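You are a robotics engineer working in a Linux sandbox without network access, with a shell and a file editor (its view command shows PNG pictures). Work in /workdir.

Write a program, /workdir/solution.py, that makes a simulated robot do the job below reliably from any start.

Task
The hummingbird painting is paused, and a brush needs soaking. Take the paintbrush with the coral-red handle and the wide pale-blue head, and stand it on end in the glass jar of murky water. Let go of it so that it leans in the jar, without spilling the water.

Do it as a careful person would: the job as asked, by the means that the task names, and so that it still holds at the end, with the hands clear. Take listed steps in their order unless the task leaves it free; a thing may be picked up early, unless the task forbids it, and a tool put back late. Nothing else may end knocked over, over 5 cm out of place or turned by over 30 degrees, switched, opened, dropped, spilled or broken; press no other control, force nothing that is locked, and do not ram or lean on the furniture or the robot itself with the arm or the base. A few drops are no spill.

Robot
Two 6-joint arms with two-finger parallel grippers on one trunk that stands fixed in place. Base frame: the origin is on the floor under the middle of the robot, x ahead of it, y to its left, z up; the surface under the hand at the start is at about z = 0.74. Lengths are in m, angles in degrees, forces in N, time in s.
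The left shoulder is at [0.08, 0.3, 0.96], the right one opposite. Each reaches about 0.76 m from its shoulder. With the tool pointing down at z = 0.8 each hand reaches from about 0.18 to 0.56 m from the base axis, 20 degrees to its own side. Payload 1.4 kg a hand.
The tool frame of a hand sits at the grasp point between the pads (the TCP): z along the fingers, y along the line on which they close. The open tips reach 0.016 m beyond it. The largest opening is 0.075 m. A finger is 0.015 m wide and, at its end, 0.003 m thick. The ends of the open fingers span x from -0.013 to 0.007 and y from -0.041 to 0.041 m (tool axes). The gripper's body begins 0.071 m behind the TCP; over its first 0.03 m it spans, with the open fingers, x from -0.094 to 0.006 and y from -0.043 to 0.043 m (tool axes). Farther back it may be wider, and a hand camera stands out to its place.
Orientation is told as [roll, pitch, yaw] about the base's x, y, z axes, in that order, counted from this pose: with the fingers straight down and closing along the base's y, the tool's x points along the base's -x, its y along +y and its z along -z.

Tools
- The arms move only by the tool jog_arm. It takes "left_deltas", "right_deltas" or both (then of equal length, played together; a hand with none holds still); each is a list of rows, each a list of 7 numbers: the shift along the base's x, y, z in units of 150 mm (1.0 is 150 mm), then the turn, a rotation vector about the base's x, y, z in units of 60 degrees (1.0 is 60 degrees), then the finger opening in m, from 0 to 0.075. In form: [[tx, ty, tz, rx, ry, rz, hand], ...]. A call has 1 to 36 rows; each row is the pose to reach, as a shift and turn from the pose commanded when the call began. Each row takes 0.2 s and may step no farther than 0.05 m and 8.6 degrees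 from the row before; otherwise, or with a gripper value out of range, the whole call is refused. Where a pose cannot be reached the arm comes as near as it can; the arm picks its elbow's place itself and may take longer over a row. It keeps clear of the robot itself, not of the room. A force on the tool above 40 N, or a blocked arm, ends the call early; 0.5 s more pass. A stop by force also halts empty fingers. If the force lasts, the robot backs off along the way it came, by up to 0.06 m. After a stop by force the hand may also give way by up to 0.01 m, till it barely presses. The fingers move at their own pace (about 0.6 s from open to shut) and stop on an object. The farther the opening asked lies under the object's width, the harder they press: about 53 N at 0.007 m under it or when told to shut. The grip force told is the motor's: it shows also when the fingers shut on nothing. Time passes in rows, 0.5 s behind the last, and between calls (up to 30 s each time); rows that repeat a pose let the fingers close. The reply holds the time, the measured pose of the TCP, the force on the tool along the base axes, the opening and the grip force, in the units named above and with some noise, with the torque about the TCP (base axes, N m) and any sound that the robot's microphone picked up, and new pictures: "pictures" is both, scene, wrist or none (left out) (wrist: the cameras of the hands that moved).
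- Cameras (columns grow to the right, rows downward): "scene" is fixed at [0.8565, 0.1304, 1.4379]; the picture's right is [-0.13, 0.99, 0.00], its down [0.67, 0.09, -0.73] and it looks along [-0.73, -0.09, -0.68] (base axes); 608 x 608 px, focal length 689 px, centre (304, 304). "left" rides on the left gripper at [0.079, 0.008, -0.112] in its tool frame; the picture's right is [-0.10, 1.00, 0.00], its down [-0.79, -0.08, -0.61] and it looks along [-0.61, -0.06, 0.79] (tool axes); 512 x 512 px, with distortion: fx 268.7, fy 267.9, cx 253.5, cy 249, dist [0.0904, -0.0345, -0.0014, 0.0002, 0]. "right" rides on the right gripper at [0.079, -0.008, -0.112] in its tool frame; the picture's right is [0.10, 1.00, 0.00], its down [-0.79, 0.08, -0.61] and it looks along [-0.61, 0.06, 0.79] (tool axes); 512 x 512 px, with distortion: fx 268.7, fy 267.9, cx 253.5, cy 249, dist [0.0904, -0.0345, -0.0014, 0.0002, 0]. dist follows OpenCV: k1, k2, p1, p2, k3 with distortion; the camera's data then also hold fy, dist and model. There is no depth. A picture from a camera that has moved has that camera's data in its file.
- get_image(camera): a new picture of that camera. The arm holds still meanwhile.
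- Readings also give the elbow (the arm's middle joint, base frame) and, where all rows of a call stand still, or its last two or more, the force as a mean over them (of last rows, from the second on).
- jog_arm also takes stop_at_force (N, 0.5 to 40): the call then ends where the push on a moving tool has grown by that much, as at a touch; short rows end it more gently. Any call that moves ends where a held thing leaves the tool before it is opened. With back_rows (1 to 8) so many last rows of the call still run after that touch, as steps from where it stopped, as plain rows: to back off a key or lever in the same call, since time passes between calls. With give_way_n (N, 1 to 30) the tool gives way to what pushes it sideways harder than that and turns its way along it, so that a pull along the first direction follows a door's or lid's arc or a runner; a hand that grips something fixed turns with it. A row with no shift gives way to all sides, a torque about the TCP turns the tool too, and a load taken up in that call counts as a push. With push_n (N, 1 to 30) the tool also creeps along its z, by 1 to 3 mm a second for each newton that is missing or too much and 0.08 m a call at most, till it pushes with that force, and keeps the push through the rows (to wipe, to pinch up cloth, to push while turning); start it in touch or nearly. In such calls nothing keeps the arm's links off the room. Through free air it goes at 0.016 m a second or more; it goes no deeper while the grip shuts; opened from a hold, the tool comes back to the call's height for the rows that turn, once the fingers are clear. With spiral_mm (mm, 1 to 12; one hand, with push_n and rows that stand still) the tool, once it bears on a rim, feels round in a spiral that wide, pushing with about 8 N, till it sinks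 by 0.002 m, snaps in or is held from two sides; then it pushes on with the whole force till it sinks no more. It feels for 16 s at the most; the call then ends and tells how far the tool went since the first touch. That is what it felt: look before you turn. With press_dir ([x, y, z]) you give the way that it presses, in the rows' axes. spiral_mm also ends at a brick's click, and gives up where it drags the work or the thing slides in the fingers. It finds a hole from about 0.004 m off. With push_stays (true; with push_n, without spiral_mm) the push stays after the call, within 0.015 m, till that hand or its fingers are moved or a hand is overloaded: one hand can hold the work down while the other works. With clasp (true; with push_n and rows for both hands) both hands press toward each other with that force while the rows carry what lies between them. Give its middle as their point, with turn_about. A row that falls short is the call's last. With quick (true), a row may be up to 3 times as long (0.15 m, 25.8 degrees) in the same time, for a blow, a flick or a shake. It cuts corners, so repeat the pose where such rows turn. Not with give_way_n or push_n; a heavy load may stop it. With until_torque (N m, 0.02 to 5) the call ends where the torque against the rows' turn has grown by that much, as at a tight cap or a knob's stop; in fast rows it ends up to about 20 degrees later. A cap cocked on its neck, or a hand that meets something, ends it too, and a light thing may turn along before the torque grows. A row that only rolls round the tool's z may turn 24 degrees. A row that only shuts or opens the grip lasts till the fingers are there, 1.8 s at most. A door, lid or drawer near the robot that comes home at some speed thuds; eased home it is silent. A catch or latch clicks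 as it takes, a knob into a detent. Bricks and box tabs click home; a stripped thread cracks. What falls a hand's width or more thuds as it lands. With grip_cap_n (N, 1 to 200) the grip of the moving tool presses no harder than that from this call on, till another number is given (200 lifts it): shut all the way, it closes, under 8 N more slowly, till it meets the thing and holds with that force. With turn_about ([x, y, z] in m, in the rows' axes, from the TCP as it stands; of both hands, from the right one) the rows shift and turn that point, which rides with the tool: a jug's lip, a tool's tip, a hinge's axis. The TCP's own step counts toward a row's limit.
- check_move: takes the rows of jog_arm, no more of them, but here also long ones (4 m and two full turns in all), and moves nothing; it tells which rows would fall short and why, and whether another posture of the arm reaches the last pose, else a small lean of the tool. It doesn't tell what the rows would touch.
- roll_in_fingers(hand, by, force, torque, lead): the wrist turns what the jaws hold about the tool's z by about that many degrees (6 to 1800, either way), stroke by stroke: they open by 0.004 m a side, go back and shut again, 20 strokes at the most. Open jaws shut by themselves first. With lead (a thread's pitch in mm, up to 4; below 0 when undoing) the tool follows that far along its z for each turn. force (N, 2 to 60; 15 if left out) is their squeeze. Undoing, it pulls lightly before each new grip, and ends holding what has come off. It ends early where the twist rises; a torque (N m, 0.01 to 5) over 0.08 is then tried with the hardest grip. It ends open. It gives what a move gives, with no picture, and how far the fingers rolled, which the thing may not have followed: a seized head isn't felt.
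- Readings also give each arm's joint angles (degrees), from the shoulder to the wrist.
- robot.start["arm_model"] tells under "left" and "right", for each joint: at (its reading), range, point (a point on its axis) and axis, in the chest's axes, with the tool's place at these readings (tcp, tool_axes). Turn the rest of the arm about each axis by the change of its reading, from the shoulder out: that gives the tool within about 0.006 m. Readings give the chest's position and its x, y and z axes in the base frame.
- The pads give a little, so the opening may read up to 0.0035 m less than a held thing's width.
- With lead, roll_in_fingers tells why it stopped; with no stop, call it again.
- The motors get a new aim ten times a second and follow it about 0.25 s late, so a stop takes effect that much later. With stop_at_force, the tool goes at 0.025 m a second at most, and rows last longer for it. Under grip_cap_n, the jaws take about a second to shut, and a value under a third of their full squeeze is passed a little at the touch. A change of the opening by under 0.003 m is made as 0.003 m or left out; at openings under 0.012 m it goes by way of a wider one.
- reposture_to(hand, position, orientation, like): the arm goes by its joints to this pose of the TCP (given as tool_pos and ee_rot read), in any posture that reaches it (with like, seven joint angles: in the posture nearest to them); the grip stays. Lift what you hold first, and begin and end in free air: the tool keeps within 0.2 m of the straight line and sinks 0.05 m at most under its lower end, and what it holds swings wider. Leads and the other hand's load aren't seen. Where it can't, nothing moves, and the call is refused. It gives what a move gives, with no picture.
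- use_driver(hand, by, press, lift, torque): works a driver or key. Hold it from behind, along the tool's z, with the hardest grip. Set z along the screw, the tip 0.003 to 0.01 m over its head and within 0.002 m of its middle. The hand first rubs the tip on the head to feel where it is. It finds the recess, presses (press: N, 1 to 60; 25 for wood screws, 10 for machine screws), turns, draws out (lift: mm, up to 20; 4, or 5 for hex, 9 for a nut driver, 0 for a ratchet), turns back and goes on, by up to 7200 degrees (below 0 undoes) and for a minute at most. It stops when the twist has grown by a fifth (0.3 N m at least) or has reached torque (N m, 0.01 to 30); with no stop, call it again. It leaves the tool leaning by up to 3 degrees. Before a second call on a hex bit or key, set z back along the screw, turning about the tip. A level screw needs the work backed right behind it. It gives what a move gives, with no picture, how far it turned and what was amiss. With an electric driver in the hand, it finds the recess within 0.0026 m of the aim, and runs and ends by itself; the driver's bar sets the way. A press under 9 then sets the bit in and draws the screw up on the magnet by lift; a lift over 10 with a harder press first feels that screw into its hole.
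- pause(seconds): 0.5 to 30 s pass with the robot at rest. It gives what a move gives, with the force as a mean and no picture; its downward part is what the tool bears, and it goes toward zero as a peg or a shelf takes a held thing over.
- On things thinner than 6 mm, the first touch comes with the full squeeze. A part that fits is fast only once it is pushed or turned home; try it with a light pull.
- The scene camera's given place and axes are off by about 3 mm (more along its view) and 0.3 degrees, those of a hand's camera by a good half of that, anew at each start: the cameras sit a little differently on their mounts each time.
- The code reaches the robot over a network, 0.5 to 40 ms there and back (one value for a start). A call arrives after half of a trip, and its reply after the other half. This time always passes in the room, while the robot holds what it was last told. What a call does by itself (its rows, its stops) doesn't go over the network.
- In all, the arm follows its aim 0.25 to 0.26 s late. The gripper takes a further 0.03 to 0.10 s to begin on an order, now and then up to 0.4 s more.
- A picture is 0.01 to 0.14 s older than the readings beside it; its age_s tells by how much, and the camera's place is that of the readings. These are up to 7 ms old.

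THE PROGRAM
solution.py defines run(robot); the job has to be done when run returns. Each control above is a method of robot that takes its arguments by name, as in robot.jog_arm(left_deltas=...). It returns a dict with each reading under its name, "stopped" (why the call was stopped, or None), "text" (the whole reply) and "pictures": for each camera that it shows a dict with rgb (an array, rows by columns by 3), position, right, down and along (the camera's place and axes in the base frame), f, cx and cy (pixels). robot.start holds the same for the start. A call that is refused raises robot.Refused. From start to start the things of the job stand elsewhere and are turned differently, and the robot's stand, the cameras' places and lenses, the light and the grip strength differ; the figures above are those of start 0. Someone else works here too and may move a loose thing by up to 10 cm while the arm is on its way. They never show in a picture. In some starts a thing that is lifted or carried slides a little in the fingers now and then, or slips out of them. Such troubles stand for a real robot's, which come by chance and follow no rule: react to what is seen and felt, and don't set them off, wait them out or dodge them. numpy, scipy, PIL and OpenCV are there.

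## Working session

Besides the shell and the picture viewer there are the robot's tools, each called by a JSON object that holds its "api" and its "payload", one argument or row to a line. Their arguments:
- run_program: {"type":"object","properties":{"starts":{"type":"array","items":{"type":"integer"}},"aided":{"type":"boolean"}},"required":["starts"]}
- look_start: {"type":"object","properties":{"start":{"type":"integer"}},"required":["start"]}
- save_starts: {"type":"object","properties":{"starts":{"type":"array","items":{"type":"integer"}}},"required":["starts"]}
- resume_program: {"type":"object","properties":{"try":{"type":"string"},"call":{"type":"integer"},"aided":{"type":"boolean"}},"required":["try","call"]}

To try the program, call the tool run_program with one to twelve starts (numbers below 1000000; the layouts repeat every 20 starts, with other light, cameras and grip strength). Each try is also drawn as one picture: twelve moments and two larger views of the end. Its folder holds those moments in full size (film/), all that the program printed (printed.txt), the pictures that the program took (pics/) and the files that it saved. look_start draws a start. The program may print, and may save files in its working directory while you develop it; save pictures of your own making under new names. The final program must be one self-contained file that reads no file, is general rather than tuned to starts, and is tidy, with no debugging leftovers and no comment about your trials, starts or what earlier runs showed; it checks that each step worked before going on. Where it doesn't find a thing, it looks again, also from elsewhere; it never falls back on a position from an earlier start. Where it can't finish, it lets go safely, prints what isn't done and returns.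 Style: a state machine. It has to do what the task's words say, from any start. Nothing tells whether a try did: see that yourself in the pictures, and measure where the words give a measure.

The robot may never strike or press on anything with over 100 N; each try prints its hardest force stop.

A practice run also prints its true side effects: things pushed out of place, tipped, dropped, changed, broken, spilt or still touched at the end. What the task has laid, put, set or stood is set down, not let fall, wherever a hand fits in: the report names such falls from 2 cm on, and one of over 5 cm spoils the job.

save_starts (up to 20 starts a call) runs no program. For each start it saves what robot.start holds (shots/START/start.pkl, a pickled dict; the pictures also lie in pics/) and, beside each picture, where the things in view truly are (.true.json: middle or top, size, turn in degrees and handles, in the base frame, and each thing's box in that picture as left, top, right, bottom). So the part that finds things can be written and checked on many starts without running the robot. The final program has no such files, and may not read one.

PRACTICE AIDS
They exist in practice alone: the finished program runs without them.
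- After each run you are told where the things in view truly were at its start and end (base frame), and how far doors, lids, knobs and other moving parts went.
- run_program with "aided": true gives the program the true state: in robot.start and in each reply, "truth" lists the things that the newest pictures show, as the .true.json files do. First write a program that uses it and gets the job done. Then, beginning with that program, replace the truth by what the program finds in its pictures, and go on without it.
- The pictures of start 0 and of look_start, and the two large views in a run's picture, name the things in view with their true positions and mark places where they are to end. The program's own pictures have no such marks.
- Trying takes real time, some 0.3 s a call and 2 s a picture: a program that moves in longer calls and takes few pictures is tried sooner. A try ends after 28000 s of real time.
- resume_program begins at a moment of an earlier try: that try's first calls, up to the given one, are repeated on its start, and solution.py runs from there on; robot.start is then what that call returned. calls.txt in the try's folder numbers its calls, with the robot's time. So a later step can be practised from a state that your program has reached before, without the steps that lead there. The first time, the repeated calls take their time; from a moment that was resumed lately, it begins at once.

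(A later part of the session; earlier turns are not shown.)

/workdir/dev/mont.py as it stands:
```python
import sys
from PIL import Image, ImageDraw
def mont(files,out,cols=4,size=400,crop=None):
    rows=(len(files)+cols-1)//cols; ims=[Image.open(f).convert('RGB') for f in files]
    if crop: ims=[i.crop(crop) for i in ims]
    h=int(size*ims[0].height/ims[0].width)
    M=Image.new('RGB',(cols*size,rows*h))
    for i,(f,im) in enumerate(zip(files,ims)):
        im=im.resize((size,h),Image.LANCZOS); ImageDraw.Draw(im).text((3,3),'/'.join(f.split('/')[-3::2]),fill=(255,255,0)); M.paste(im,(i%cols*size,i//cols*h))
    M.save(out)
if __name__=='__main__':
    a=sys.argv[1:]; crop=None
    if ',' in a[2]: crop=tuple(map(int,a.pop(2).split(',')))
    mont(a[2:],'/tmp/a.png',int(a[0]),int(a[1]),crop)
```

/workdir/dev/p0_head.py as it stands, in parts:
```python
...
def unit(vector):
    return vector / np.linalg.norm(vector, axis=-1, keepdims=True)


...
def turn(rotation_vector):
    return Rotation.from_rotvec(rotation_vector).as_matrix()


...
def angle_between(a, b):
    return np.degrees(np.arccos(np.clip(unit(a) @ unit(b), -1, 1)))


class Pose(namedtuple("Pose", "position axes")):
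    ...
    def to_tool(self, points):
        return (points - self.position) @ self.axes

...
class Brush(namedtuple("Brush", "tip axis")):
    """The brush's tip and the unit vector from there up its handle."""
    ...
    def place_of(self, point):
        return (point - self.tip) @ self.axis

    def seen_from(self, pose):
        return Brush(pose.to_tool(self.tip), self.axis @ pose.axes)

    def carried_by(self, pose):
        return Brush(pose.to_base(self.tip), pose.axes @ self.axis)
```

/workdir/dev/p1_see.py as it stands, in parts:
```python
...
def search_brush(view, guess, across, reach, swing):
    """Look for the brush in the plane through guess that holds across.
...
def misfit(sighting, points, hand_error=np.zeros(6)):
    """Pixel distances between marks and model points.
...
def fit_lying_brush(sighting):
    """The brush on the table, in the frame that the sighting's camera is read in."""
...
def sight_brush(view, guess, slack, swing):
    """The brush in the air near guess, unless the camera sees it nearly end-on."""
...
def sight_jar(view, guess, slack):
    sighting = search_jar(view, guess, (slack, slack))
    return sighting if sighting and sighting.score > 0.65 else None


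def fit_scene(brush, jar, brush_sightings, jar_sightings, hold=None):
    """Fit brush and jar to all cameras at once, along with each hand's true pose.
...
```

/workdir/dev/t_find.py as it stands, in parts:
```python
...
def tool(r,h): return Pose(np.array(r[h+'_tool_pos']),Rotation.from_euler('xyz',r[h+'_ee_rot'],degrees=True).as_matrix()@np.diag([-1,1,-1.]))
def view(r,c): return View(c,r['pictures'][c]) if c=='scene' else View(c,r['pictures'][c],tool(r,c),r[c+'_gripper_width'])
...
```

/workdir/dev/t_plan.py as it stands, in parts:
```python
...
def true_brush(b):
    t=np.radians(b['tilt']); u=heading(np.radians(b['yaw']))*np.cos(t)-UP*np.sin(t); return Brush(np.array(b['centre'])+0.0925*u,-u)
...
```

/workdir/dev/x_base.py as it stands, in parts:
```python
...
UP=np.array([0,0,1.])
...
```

```bash
cd /workdir && cat runs/003_start0/printed.txt | cut -c1-260 | head -90; python3 - <<'E'
import pickle
L=pickle.load(open('runs/003_start0/log.pkl','rb'))
print(len(L))
for t,r in L[:3]: print(t, list(r.keys()))
t,r=L[2]
print(r.get('text'))
print(r.get('truth'))
E
```

```text
survey t 1.2 [0.3278, 0.2994, 1.076] [0.0, -13.8, -0.2] F [-0.5, -0.1, -2.1] w 0.0 41.0 None
    margin 4 err mm [-2.2 -0.6 -4. ] deg [ 0.   1.2 -0.2]
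survey t 3.5 [0.3187, 0.1324, 1.0811] [-0.4, -14.9, -25.0] F [-0.7, 1.7, -0.5] w 0.0 40.9 None
    margin 3 err mm [-1.3  2.4  1.1] deg [-0.3  0.3 -0.1]
park t 7.0 [0.2813, 0.3598, 1.0491] [0.2, -9.9, 10.2] F [3.2, -1.0, 2.5] w 0.0 40.3 None
    margin 5 err mm [ 1.3 -0.2 -0.9] deg [0.2 0.1 0.2]
survey t 8.4 [0.329, -0.2998, 1.0752] [0.1, -13.8, -0.2] F [-1.6, 0.8, -1.6] w 0.0 41.2 None
    margin 4 err mm [-1.   0.2 -4.8] deg [ 0.1  1.2 -0.2]
survey t 10.7 [0.3196, -0.1303, 1.0812] [0.2, -15.3, 24.8] F [-4.7, -3.5, -5.1] w 0.0 40.6 None
    margin 3 err mm [-0.4 -0.3  1.2] deg [ 0.3 -0.2 -0.1]
park t 14.2 [0.2797, -0.3592, 1.0507] [-0.4, -9.7, -9.8] F [2.4, -1.2, 4.4] w 0.0 40.5 None
    margin 5 err mm [-0.3  0.8  0.7] deg [-0.3  0.4  0.1]
15.2 right 20
above t 20.4 [0.3041, -0.1504, 0.9419] [0.7, 19.5, -82.9] F [0.0, -1.2, 2.4] w 0.04 0.0 None
    margin 23 err mm [ 1.1 -1.6  1.9] deg [-0.4 -0.7 -0.1]
look t 21.7 [0.3018, -0.1211, 0.8638] [0.8, 20.0, -82.9] F [1.8, -0.3, 2.2] w 0.04 0.1 None
    margin 16 err mm [ 2.4 -2.1  3.8] deg [ 0.1 -0.7 -0.2]
near t 22.8 [0.3046, -0.1546, 0.7977] [0.7, 19.5, -82.9] F [-1.3, 1.4, 3.0] w 0.03 0.2 None
    margin 24 err mm [ 0.9 -0.4  2.7] deg [-0.4 -0.7 -0.1]
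near t 23.8 [0.2764, -0.1195, 0.7846] [-0.1, 20.0, -83.1] F [3.7, 0.0, -1.3] w 0.03 0.2 None
    margin 14 err mm [-0.3 -2.3 -0.4] deg [-0.   0.1 -0.1]
near t 24.7 [0.2643, -0.0976, 0.7742] [0.4, 20.4, -82.9] F [1.1, -1.3, 2.6] w 0.03 0.0 None
    margin 8 err mm [1.  0.5 3.2] deg [ 0.4 -0.3 -0. ]
down t 25.4 [0.2642, -0.0975, 0.7722] [0.3, 20.4, -82.9] F [1.1, -0.6, 2.1] w 0.03 0.0 None
    margin 8 err mm [0.9 0.6 3.2] deg [ 0.4 -0.2 -0. ]
down t 26.1 [0.2638, -0.097, 0.7702] [0.4, 20.4, -82.9] F [0.3, -1.1, 2.8] w 0.03 0.1 None
    margin 8 err mm [0.5 1.1 3.2] deg [ 0.4 -0.3 -0. ]
down t 26.9 [0.2634, -0.0977, 0.7677] [0.1, 20.4, -83.0] F [0.1, -1.3, 1.8] w 0.03 0.2 None
    margin 8 err mm [0.1 0.4 2.7] deg [ 0.4 -0.  -0. ]
down t 27.6 [0.2633, -0.0973, 0.7658] [0.1, 20.3, -83.0] F [1.6, -0.6, 0.6] w 0.03 0.1 None
    margin 8 err mm [0.  0.8 2.8] deg [ 0.3 -0.1 -0. ]
down t 28.3 [0.2635, -0.0973, 0.7645] [0.1, 20.4, -83.0] F [0.3, -1.3, 4.3] w 0.0299 0.0 None
    margin 8 err mm [0.2 0.8 3.5] deg [ 0.4 -0.  -0. ]
down t 29.0 [0.2635, -0.0972, 0.7642] [0.1, 20.4, -83.0] F [-0.8, -2.8, 7.2] w 0.0299 0.2 None
    margin 8 err mm [0.2 0.9 5.2] deg [ 0.4 -0.  -0. ]
down t 29.8 [0.2635, -0.0973, 0.764] [0.1, 20.4, -83.0] F [-2.2, -2.9, 9.8] w 0.0298 0.1 None
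    margin 8 err mm [0.2 0.8 7. ] deg [ 0.4 -0.  -0. ]
ease t 30.5 [0.2635, -0.0972, 0.7644] [0.1, 20.4, -83.0] F [-1.2, -2.9, 5.3] w 0.0299 0.0 None
    margin 8 err mm [0.2 0.9 4.4] deg [ 0.4 -0.  -0. ]
shut t 31.4 [0.2645, -0.0971, 0.7644] [0.4, 20.4, -82.9] F [-1.4, -1.7, 4.1] w 0.0034 53.2 None
   brush [0.264, -0.059, 0.743] 96.0 3 [0.738, 0.749] [0.475, -0.09, 0.787]
lift t 32.3 [0.2608, -0.0969, 0.8031] [-0.4, 20.1, -83.0] F [0.3, -0.6, -2.9] w 0.0034 52.8 None
    margin 8 err mm [-2.5  1.2 -1.9] deg [0.1 0.4 0.1]
   brush [0.259, -0.059, 0.781] 96.0 3 [0.776, 0.787] [0.475, -0.09, 0.787]
lift2 t 34.1 [0.2616, -0.0989, 0.9527] [-0.6, 20.1, -83.1] F [-0.1, 0.1, -2.2] w 0.0034 52.9 None
    margin 8 err mm [-1.7 -0.8 -2.3] deg [0.  0.6 0.1]
   brush [0.258, -0.059, 0.93] 96.0 4 [0.925, 0.936] [0.475, -0.09, 0.787]
hover t 41.0 [0.5149, -0.069, 0.9852] [0.9, -51.2, 26.2] F [-4.3, -2.9, -0.8] w 0.0034 53.1 None
    margin 62 err mm [-3.7 -1.1 -1.1] deg [0.1 1.  0.1]
   brush [0.51, -0.076, 0.925] -156.0 64 [0.841, 1.009] [0.475, -0.09, 0.787]
observe t 45.9 [0.345, 0.0343, 0.994] [-0.3, -50.2, -43.2] F [0.5, 0.7, 1.6] w 0.075 0.0 None
    margin 54 err mm [1.2 1.  4. ] deg [-0.3 -0.  -0.2]
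   brush [0.51, -0.076, 0.925] -155.0 64 [0.841, 1.009] [0.475, -0.09, 0.787]
in t 47.1 [0.5025, -0.075, 0.9311] [0.6, -51.8, 26.4] F [3.9, 0.8, 1.4] w 0.0034 53.0 None
    margin 66 err mm [0.4 1.3 1.9] deg [0.2 0.3 0. ]
   brush [0.498, -0.083, 0.871] -155.0 65 [0.787, 0.955] [0.475, -0.09, 0.787]
in t 48.0 [0.4885, -0.0814, 0.8879] [0.5, -52.4, 26.4] F [1.1, -0.1, 3.3] w 0.0034 52.7 None
    margin 57 err mm [0.2 1.9 6.3] deg [ 0.5 -0.2 -0. ]
   brush [0.485, -0.089, 0.828] -155.0 66 [0.743, 0.913] [0.475, -0.09, 0.787]
open t 49.2 [0.4885, -0.0818, 0.8878] [0.6, -52.4, 26.3] F [0.8, 0.6, 2.1] w 0.0404 0.1 None
   brush [0.491, -0.083, 0.821] -152.0 57 [0.742, 0.899] [0.475, -0.09, 0.787]
back t 50.6 [0.4422, -0.106, 0.9551] [0.6, -52.1, 26.3] F [2.8, 2.7, -0.7] w 0.0404 0.0 None
    margin 52 err mm [3.1 2.2 0.4] deg [ 0.4  0.1 -0.1]
   brush [0.491, -0.083, 0.821] -152.0 57 [0.742, 0.899] [0.475, -0.09, 0.787]


























33
start ['stopped', 'text', 'time_s', 'left_tool_pos', 'left_ee_rot', 'left_ft_force', 'left_moment', 'left_gripper_width', 'left_gripper_force', 'left_joint angles', 'left_elbow', 'right_tool_pos', 'right_ee_rot', 'right_ft_force', 'right_moment', 'right_gripper_width', 'right_gripper_force', 'right_joint angles', 'right_elbow', 'chest position', 'chest axes', 'truth', 'pictures', 'arm_model']
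survey ['stopped', 'text', 'time_s', 'left_tool_pos', 'left_ee_rot', 'left_ft_force', 'left_moment', 'left_gripper_width', 'left_gripper_force', 'left_joint angles', 'left_elbow', 'right_tool_pos', 'right_ee_rot', 'right_ft_force', 'right_moment', 'right_gripper_width', 'right_gripper_force', 'right_joint angles', 'right_elbow', "left joints allow a turn about the tool's z of", 'chest position', 'chest axes', 'truth', 'pictures']
survey ['stopped', 'text', 'time_s', 'left_tool_pos', 'left_ee_rot', 'left_ft_force', 'left_moment', 'left_gripper_width', 'left_gripper_force', 'left_joint angles', 'left_elbow', 'right_tool_pos', 'right_ee_rot', 'right_ft_force', 'right_moment', 'right_gripper_width', 'right_gripper_force', 'right_joint angles', 'right_elbow', "left joints allow a turn about the tool's z of", 'chest position', 'chest axes', 'truth', 'pictures']
time_s: 3.5
left_tool_pos: [0.3187, 0.1324, 1.0811]
left_ee_rot: [-0.4, -14.9, -25.0]
left_ft_force: [-0.7, 1.7, -0.5]
left_moment: [-0.03, 0.02, -0.04]
left_gripper_width: 0.0
left_gripper_force: 40.9
left_joint angles: [32.7, 8.5, 0.0, 71.0, 85.7, 91.5, 7.4]
left_elbow: [0.1099, 0.2679, 1.221]
right_tool_pos: [0.3005, -0.256, 1.0262]
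right_ee_rot: [0.5, -0.3, 0.0]
right_ft_force: [-0.6, -1.1, 0.2]
right_moment: [0.02, -0.01, -0.03]
right_gripper_width: 0.075
right_gripper_force: 0.0
right_joint angles: [8.5, 3.9, 0.0, 90.0, 85.8, 89.5, 8.6]
right_elbow: [0.0971, -0.294, 1.2232]
left joints allow a turn about the tool's z of: [130.0, -110.0]
chest position: [0.0, 0.0001, 0.9601]
chest axes: [[1.0, 0.0, 0.0], [0.0, 1.0, 0.0], [0.0, 0.0, 1.0]]
[{'name': 'wide paintbrush', 'centre': [0.299, -0.116, 0.744], 'size': [0.183, 0.016, 0.007], 'yaw': 97.0, 'tilt': 0, 'foot_top_z': [0.739, 0.748]}, {'name': 'water jar', 'centre': [0.475, -0.09, 0.787], 'size': [0.076, 0.076, 0.095], 'yaw': -178.0, 'tilt': 0, 'foot_top_z': [0.74, 0.835]}, {'name': 'bottle cap', 'centre': [0.515, -0.263, 0.857], 'size': [0.027, 0.027, 0.019], 'yaw': -95.0, 'tilt': 0, 'foot_top_z': [0.847, 0.866]}, {'name': 'bottle cap', 'centre': [0.508, -0.33, 0.857], 'size': [0.027, 0.027, 0.019], 'yaw': -100.0, 'tilt': 0, 'foot_top_z': [0.847, 0.866]}, {'name': 'bottle cap', 'centre': [0.505, -0.395, 0.857], 'size': [0.027, 0.027, 0.019], 'yaw': -80.0, 'tilt': 0, 'foot_top_z': [0.847, 0.866]}, {'name': 'bottle of green paint', 'centre': [0.515, -0.263, 0.801], 'size': [0.046, 0.046, 0.123], 'yaw': -95.0, 'tilt': 0, 'foot_top_z': [0.74, 0.863]}, {'name': 'bottle of orange paint', 'centre': [0.508, -0.33, 0.801], 'size': [0.046, 0.046, 0.123], 'yaw': -100.0, 'tilt': 0, 'foot_top_z': [0.74, 0.863]}, {'name': 'bottle cap', 'centre': [0.562, -0.385, 0.857], 'size': [0.027, 0.027, 0.019], 'yaw': -70.0, 'tilt': 0, 'foot_top_z': [0.847, 0.866]}, {'name': 'bottle of yellow paint', 'centre': [0.505, -0.395, 0.801], 'size': [0.046, 0.046, 0.123], 'yaw': -80.0, 'tilt': 0, 'foot_top_z': [0.74, 0.863]}, {'name': 'bottle of blue paint', 'centre': [0.562, -0.385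, 0.801], 'size': [0.046, 0.046, 0.123], 'yaw': -70.0, 'tilt': 0, 'foot_top_z': [0.74, 0.863]}, {'name': 'pot lid', 'centre': [0.525, 0.23, 0.787], 'size': [0.06, 0.06, 0.012], 'yaw': -90.0, 'tilt': 0, 'foot_top_z': [0.781, 0.793]}, {'name': 'pot of red paint', 'centre': [0.525, 0.23, 0.765], 'size': [0.06, 0.06, 0.05], 'yaw': -90.0, 'tilt': 0, 'foot_top_z': [0.74, 0.79]}, {'name': 'pot lid', 'centre': [0.522, 0.325, 0.787], 'size': [0.06, 0.06, 0.012], 'yaw': -90.0, 'tilt': 0, 'foot_top_z': [0.781, 0.793]}, {'name': 'pot lid', 'centre': [0.615, 0.22, 0.787], 'size': [0.06, 0.06, 0.012], 'yaw': -90.0, 'tilt': 0, 'foot_top_z': [0.781, 0.793]}, {'name': 'pot of white paint', 'centre': [0.522, 0.325, 0.765], 'size': [0.06, 0.06, 0.05], 'yaw': -90.0, 'tilt': 0, 'foot_top_z': [0.74, 0.79]}]
```

View /workdir/runs/003_start0/film.png

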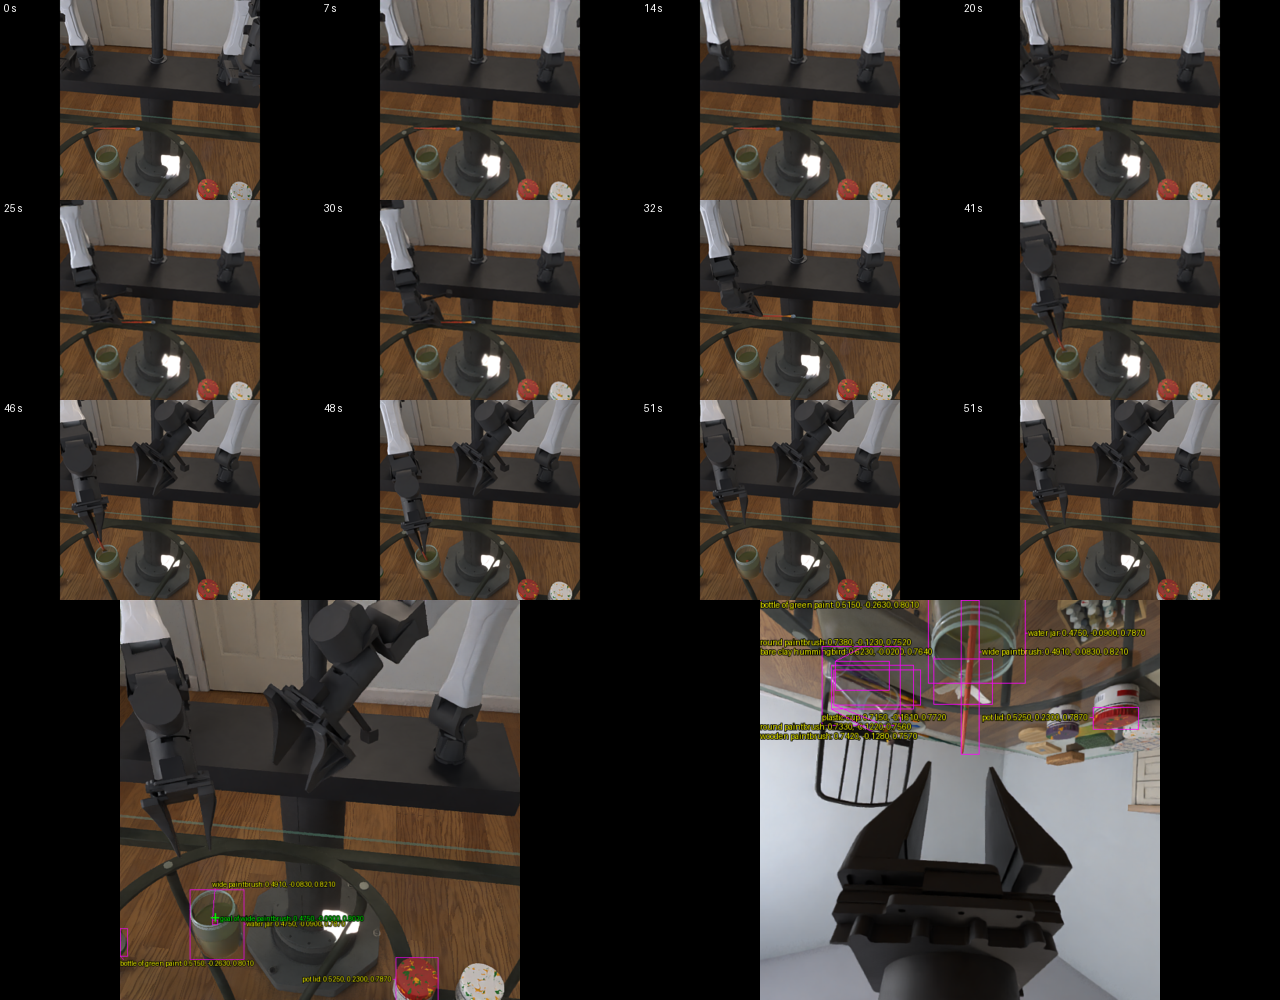

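```bash
cd /workdir && P=runs/003_start0/pics; python3 dev/mont.py 4 400 $P/012_right.png $P/013_right.png $P/015_right.png $P/024_right.png $P/026_right.png $P/028_right.png $P/029_right.png $P/031_left.png $P/031_scene.png $P/034_right.png $P/035_left.png $P/037_right.png $P/037_scene.png $P/038_left.png $P/033_left.png $P/032_right.png
```

```text
(no output)
```

View /tmp/a.png

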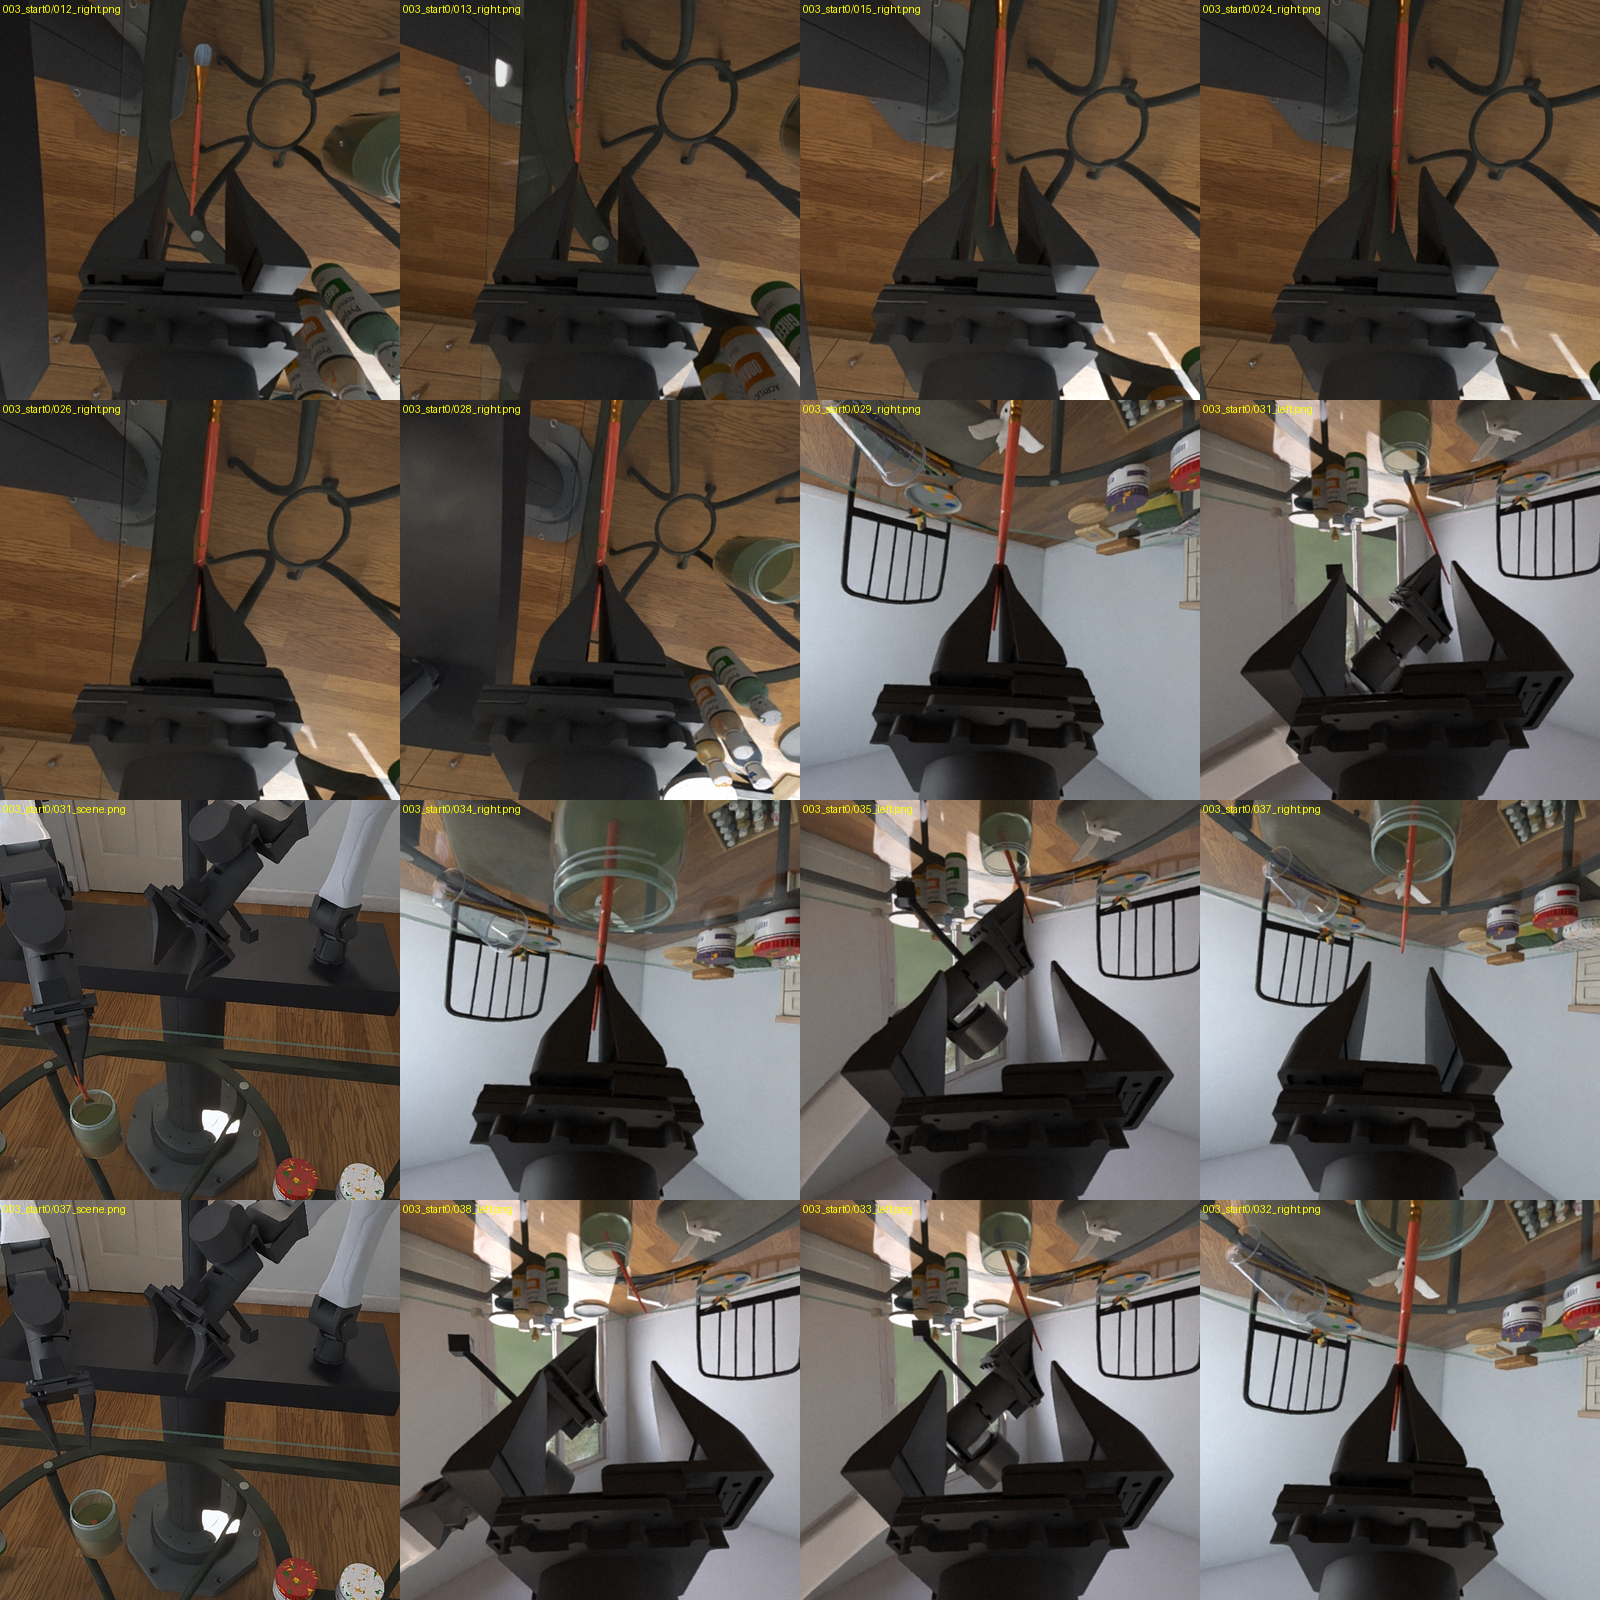

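```bash
cd /workdir/dev && cat > t_fit.py <<'E'
from t_plan import *
L=pickle.load(open('/workdir/runs/003_start0/log.pkl','rb'))
last=None; rows=[]
for i,(tag,r) in enumerate(L):
    if 'left_tool_pos' in r: last=r
    rr=dict(last); rr.update(r); rows.append((tag,rr))
    print(i,tag,list(r.get('pictures') or []),end='; ')
print()
def tb(r):
    return true_brush([t for t in r['truth'] if t['name']=='wide paintbrush'][0])
jar=np.array([0.475,-0.09,RIM_Z])
# lying servo
for i in (9,10,11,12,20,21):
    tag,r=rows[i]
    if 'right' not in (r.get('pictures') or []): continue
    v=view(r,'right'); T=tb(r); t0=time.time()
    g=Brush(T.tip+[0.012,-0.015,0],turn([0,0,0.1])@T.axis)
    S=search_brush(v,g,unit(np.cross(UP,g.axis)),(0.05,0.05),25)
    if S:
        B=fit_lying_brush(S); print(i,tag,'score %.2f'%S.score,'err',((B.at(.12)-T.at(.12))*1000).round(1),'ang',(B.axis-T.axis).round(3),'tool',(v.tool.to_tool(B.at(.125))*1000).round(1),(B.axis@v.tool.axes).round(3),[p for p in S.marks.places if p in(HEAD_END,FERRULE_END,BRUSH_LENGTH)],'%.2fs'%(time.time()-t0))
    else: print(i,tag,None)
E
python3 t_fit.py
```

```text
0 start ['scene', 'right', 'left']; 1 survey ['left']; 2 survey ['left']; 3 park []; 4 survey ['right']; 5 survey ['right']; 6 park []; 7 survey ['scene']; 8 above []; 9 look ['right']; 10 near ['right']; 11 near ['right']; 12 near ['right']; 13 down []; 14 down []; 15 down []; 16 down []; 17 down []; 18 down []; 19 down []; 20 ease ['right']; 21 shut ['right']; 22 lift ['scene', 'right']; 23 lift2 ['right']; 24 hover ['right']; 25 observe ['scene', 'left']; 26 in ['scene', 'right']; 27 in ['left']; 28 in ['scene', 'right']; 29 in ['left']; 30 open ['right']; 31 back ['scene', 'right']; 32 end ['left']; 
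9 look score 1.54 err [ 2.3 15.4  5.5] ang [ 0.012  0.002 -0.023] tool [-50.5   0.6 103.4] [-0.947  0.015 -0.32 ] [np.float64(0.052), np.float64(0.0185), np.float64(0.185)] 0.05s
10 near score 0.92 err [ 6.3 -5.1  0.1] ang [0.021 0.003 0.   ] tool [ 20.5 -18.1  63.9] [-0.942  0.023 -0.334] [] 0.03s
11 near score 1.00 err [-2.1  9.7  0.2] ang [0.016 0.002 0.   ] tool [ 22.5 -11.3  51.2] [-0.939  0.035 -0.342] [np.float64(0.185)] 0.04s
12 near score 1.18 err [-4.1 14.   8.5] ang [0.017 0.003 0.005] tool [11.2 -3.5 27.3] [-0.935  0.036 -0.353] [np.float64(0.052), np.float64(0.185)] 0.04s
20 ease score 1.18 err [-4.6 14.1  7. ] ang [0.016 0.002 0.004] tool [13.7 -3.2 19.3] [-0.935  0.034 -0.352] [np.float64(0.052), np.float64(0.185)] 0.04s
21 shut score 1.11 err [-4.5 19.5 -2. ] ang [ 0.014  0.002 -0.   ] tool [16.1  1.4 29.2] [-0.918 -0.002 -0.397] [np.float64(0.052)] 0.04s
```

```bash
cd /workdir/dev && cat >> t_fit.py <<'E'
print()
tag,r=rows[20]; v=view(r,'right'); B=fit_lying_brush(search_brush(v,tb(r),unit(np.cross(UP,tb(r).axis)),(0.05,0.05),25)); held=B.seen_from(v.tool)
held=Brush(held.tip+PINCH-held.at(held.place_of(PINCH)),held.axis); print('place',held.place_of(PINCH))
for group in ([(24,'right'),(25,'scene'),(25,'left')],[(26,'right'),(26,'scene'),(27,'left')],[(28,'right'),(28,'scene'),(29,'left')],[(31,'right'),(31,'scene'),(32,'left')]):
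    views=[view(rows[i][1],c) for i,c in group]; r=rows[group[-1][0]][1]; T=tb(r); pose=tool(r,'right'); t0=time.time()
    final=group[0][0]==31
    guess=held.carried_by(pose) if not final else Brush(T.tip+[.005,.005,0],turn([0.1,0,0])@T.axis); jg=jar+[0.008,0.004,0]
    bs=[sight_brush(v,guess,(0.035,0.035),15) for v in views]; js=[sight_jar(v,jg,0.05) for v in views]
    print([(s.view.name,round(float(s.score),2),len(s.marks.places),[float(p) for p in s.marks.places if p in(HEAD_END,FERRULE_END,BRUSH_LENGTH)]) if s else None for s in bs],[(s.view.name,round(float(s.score),2),len(s.marks.places)) if s else None for s in js])
    b,j,e=fit_scene(guess,jg,[s for s in bs if s],[s for s in js if s],None if final else ('right',pose,held))
    print(' guess err',((guess.tip-jg-(T.tip-jar))*1000).round(1),'fit rel err tip',((b.tip-j-(T.tip-jar))*1000).round(1),'rim',((b.at(.1)-j-(T.at(.1)-jar))*1000).round(1),'jar',((j-jar)*1000).round(1),'axis',angle_between(b.axis,T.axis).round(1),{k:(np.r_[x[:3]*1000,np.degrees(x[3:])]).round(1).tolist() for k,x in e.items() if k!='scene'},'%.2fs'%(time.time()-t0))
    for s in bs:
        if s: print('   res',s.view.name,misfit(s,b.at(s.marks.places),e[s.view.name]).round(1))
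E
python3 t_fit.py | tail -n +8
```

```text
place 0.1441874494133426
[('right', 1.05, 10, [0.052]), None, ('left', 1.4, 17, [0.052, 0.0185, 0.185])] [None, ('scene', 0.86, 48), None]
 guess err [6.  2.1 2.4] fit rel err tip [13.3  9.6 -5. ] rim [ 3.4  4.  -0.4] jar [1.  1.9 0. ] axis 7.1 {'left': [-4.5, 1.8, 8.3, -2.2, -4.9, -0.2], 'right': [4.4, -1.8, -8.1, -0.2, 0.9, -0.2]} 0.16s
   res right [ 0.5  0.1 -0.1 -0.3 -0.2 -0.6  0.1 -0.1  0.4 -0.1]
   res left [ 0.1 -0.1  0.1  0.1  0.1  0.1 -0.2 -0.3 -0.1 -0.1  0.1  0.2 -0.  -0.1
 -0.8  0.3  0.7]
[('right', 0.98, 10, [0.052]), None, ('left', 1.18, 16, [0.052, 0.0185, 0.185])] [None, ('scene', 0.85, 46), None]
 guess err [5.6 2.7 2.2] fit rel err tip [ 21.5   7.2 -11.7] rim [ 4.5  5.5 -6. ] jar [0.7 1.8 0. ] axis 10.3 {'left': [-2.0, -0.3, 11.3, -0.6, -3.7, -1.6], 'right': [2.0, 0.3, -11.1, -3.1, -1.1, 0.8]} 0.27s
   res right [ 0.3 -0.  -0.3 -0.3 -0.2 -0.5  0.3 -0.   0.5 -0.1]
   res left [ 0.2 -0.  -0.3  0.1  0.2  0.1  0.  -0.1 -0.3 -0.1  0.  -0.   0.   1.4
 -8.5  0.3]
[('right', 0.84, 10, [0.052]), None, ('left', 0.73, 15, [0.052, 0.185])] [None, ('scene', 0.83, 45), None]
 guess err [4.7 2.2 2.4] fit rel err tip [13.   9.3 -7.2] rim [ 1.4  7.2 -2.9] jar [0.7 1.8 0. ] axis 7.2 {'left': [-1.2, -2.0, 9.6, -2.1, -3.7, -1.8], 'right': [1.2, 2.0, -9.4, -1.7, 0.0, 0.5]} 0.17s
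   res right [ 0.4  0.  -0.3 -0.4 -0.  -0.4  0.4 -0.2  0.5 -0.1]
   res left [-0.  -0.3  0.5  0.2 -0.   0.  -0.1 -0.2 -0.1 -0.3  0.2  0.  -0.  -0.1
  0.4]
[('right', 0.98, 16, [0.185]), None, ('left', 1.01, 16, [0.052, 0.185])] [('right', 0.86, 45), ('scene', 0.9, 48), None]
 guess err [-3.  1.  0.] fit rel err tip [ 36.3  19.9 -17.9] rim [ 25.1  14.9 -11.1] jar [0.8 1.8 0. ] axis 8.0 {'left': [0.6, 2.2, 8.7, -0.1, -4.5, 0.7], 'right': [-0.6, -6.0, -9.4, -1.5, 2.0, -0.4]} 0.17s
   res right [ 0.5  0.2 -0.2  0.1 -0.4 -0.2  0.  -0.2  0.1 -1.3 -0.2  0.3  0.3  0.1
  0.5 -0.2]
   res left [ 0.5 -0.  -0.3  0.3 -0.4 -0.4  0.1  0.2  0.1 -0.5 -0.2 -0.1  0.1  0.5
 -0.2  0.5]
```

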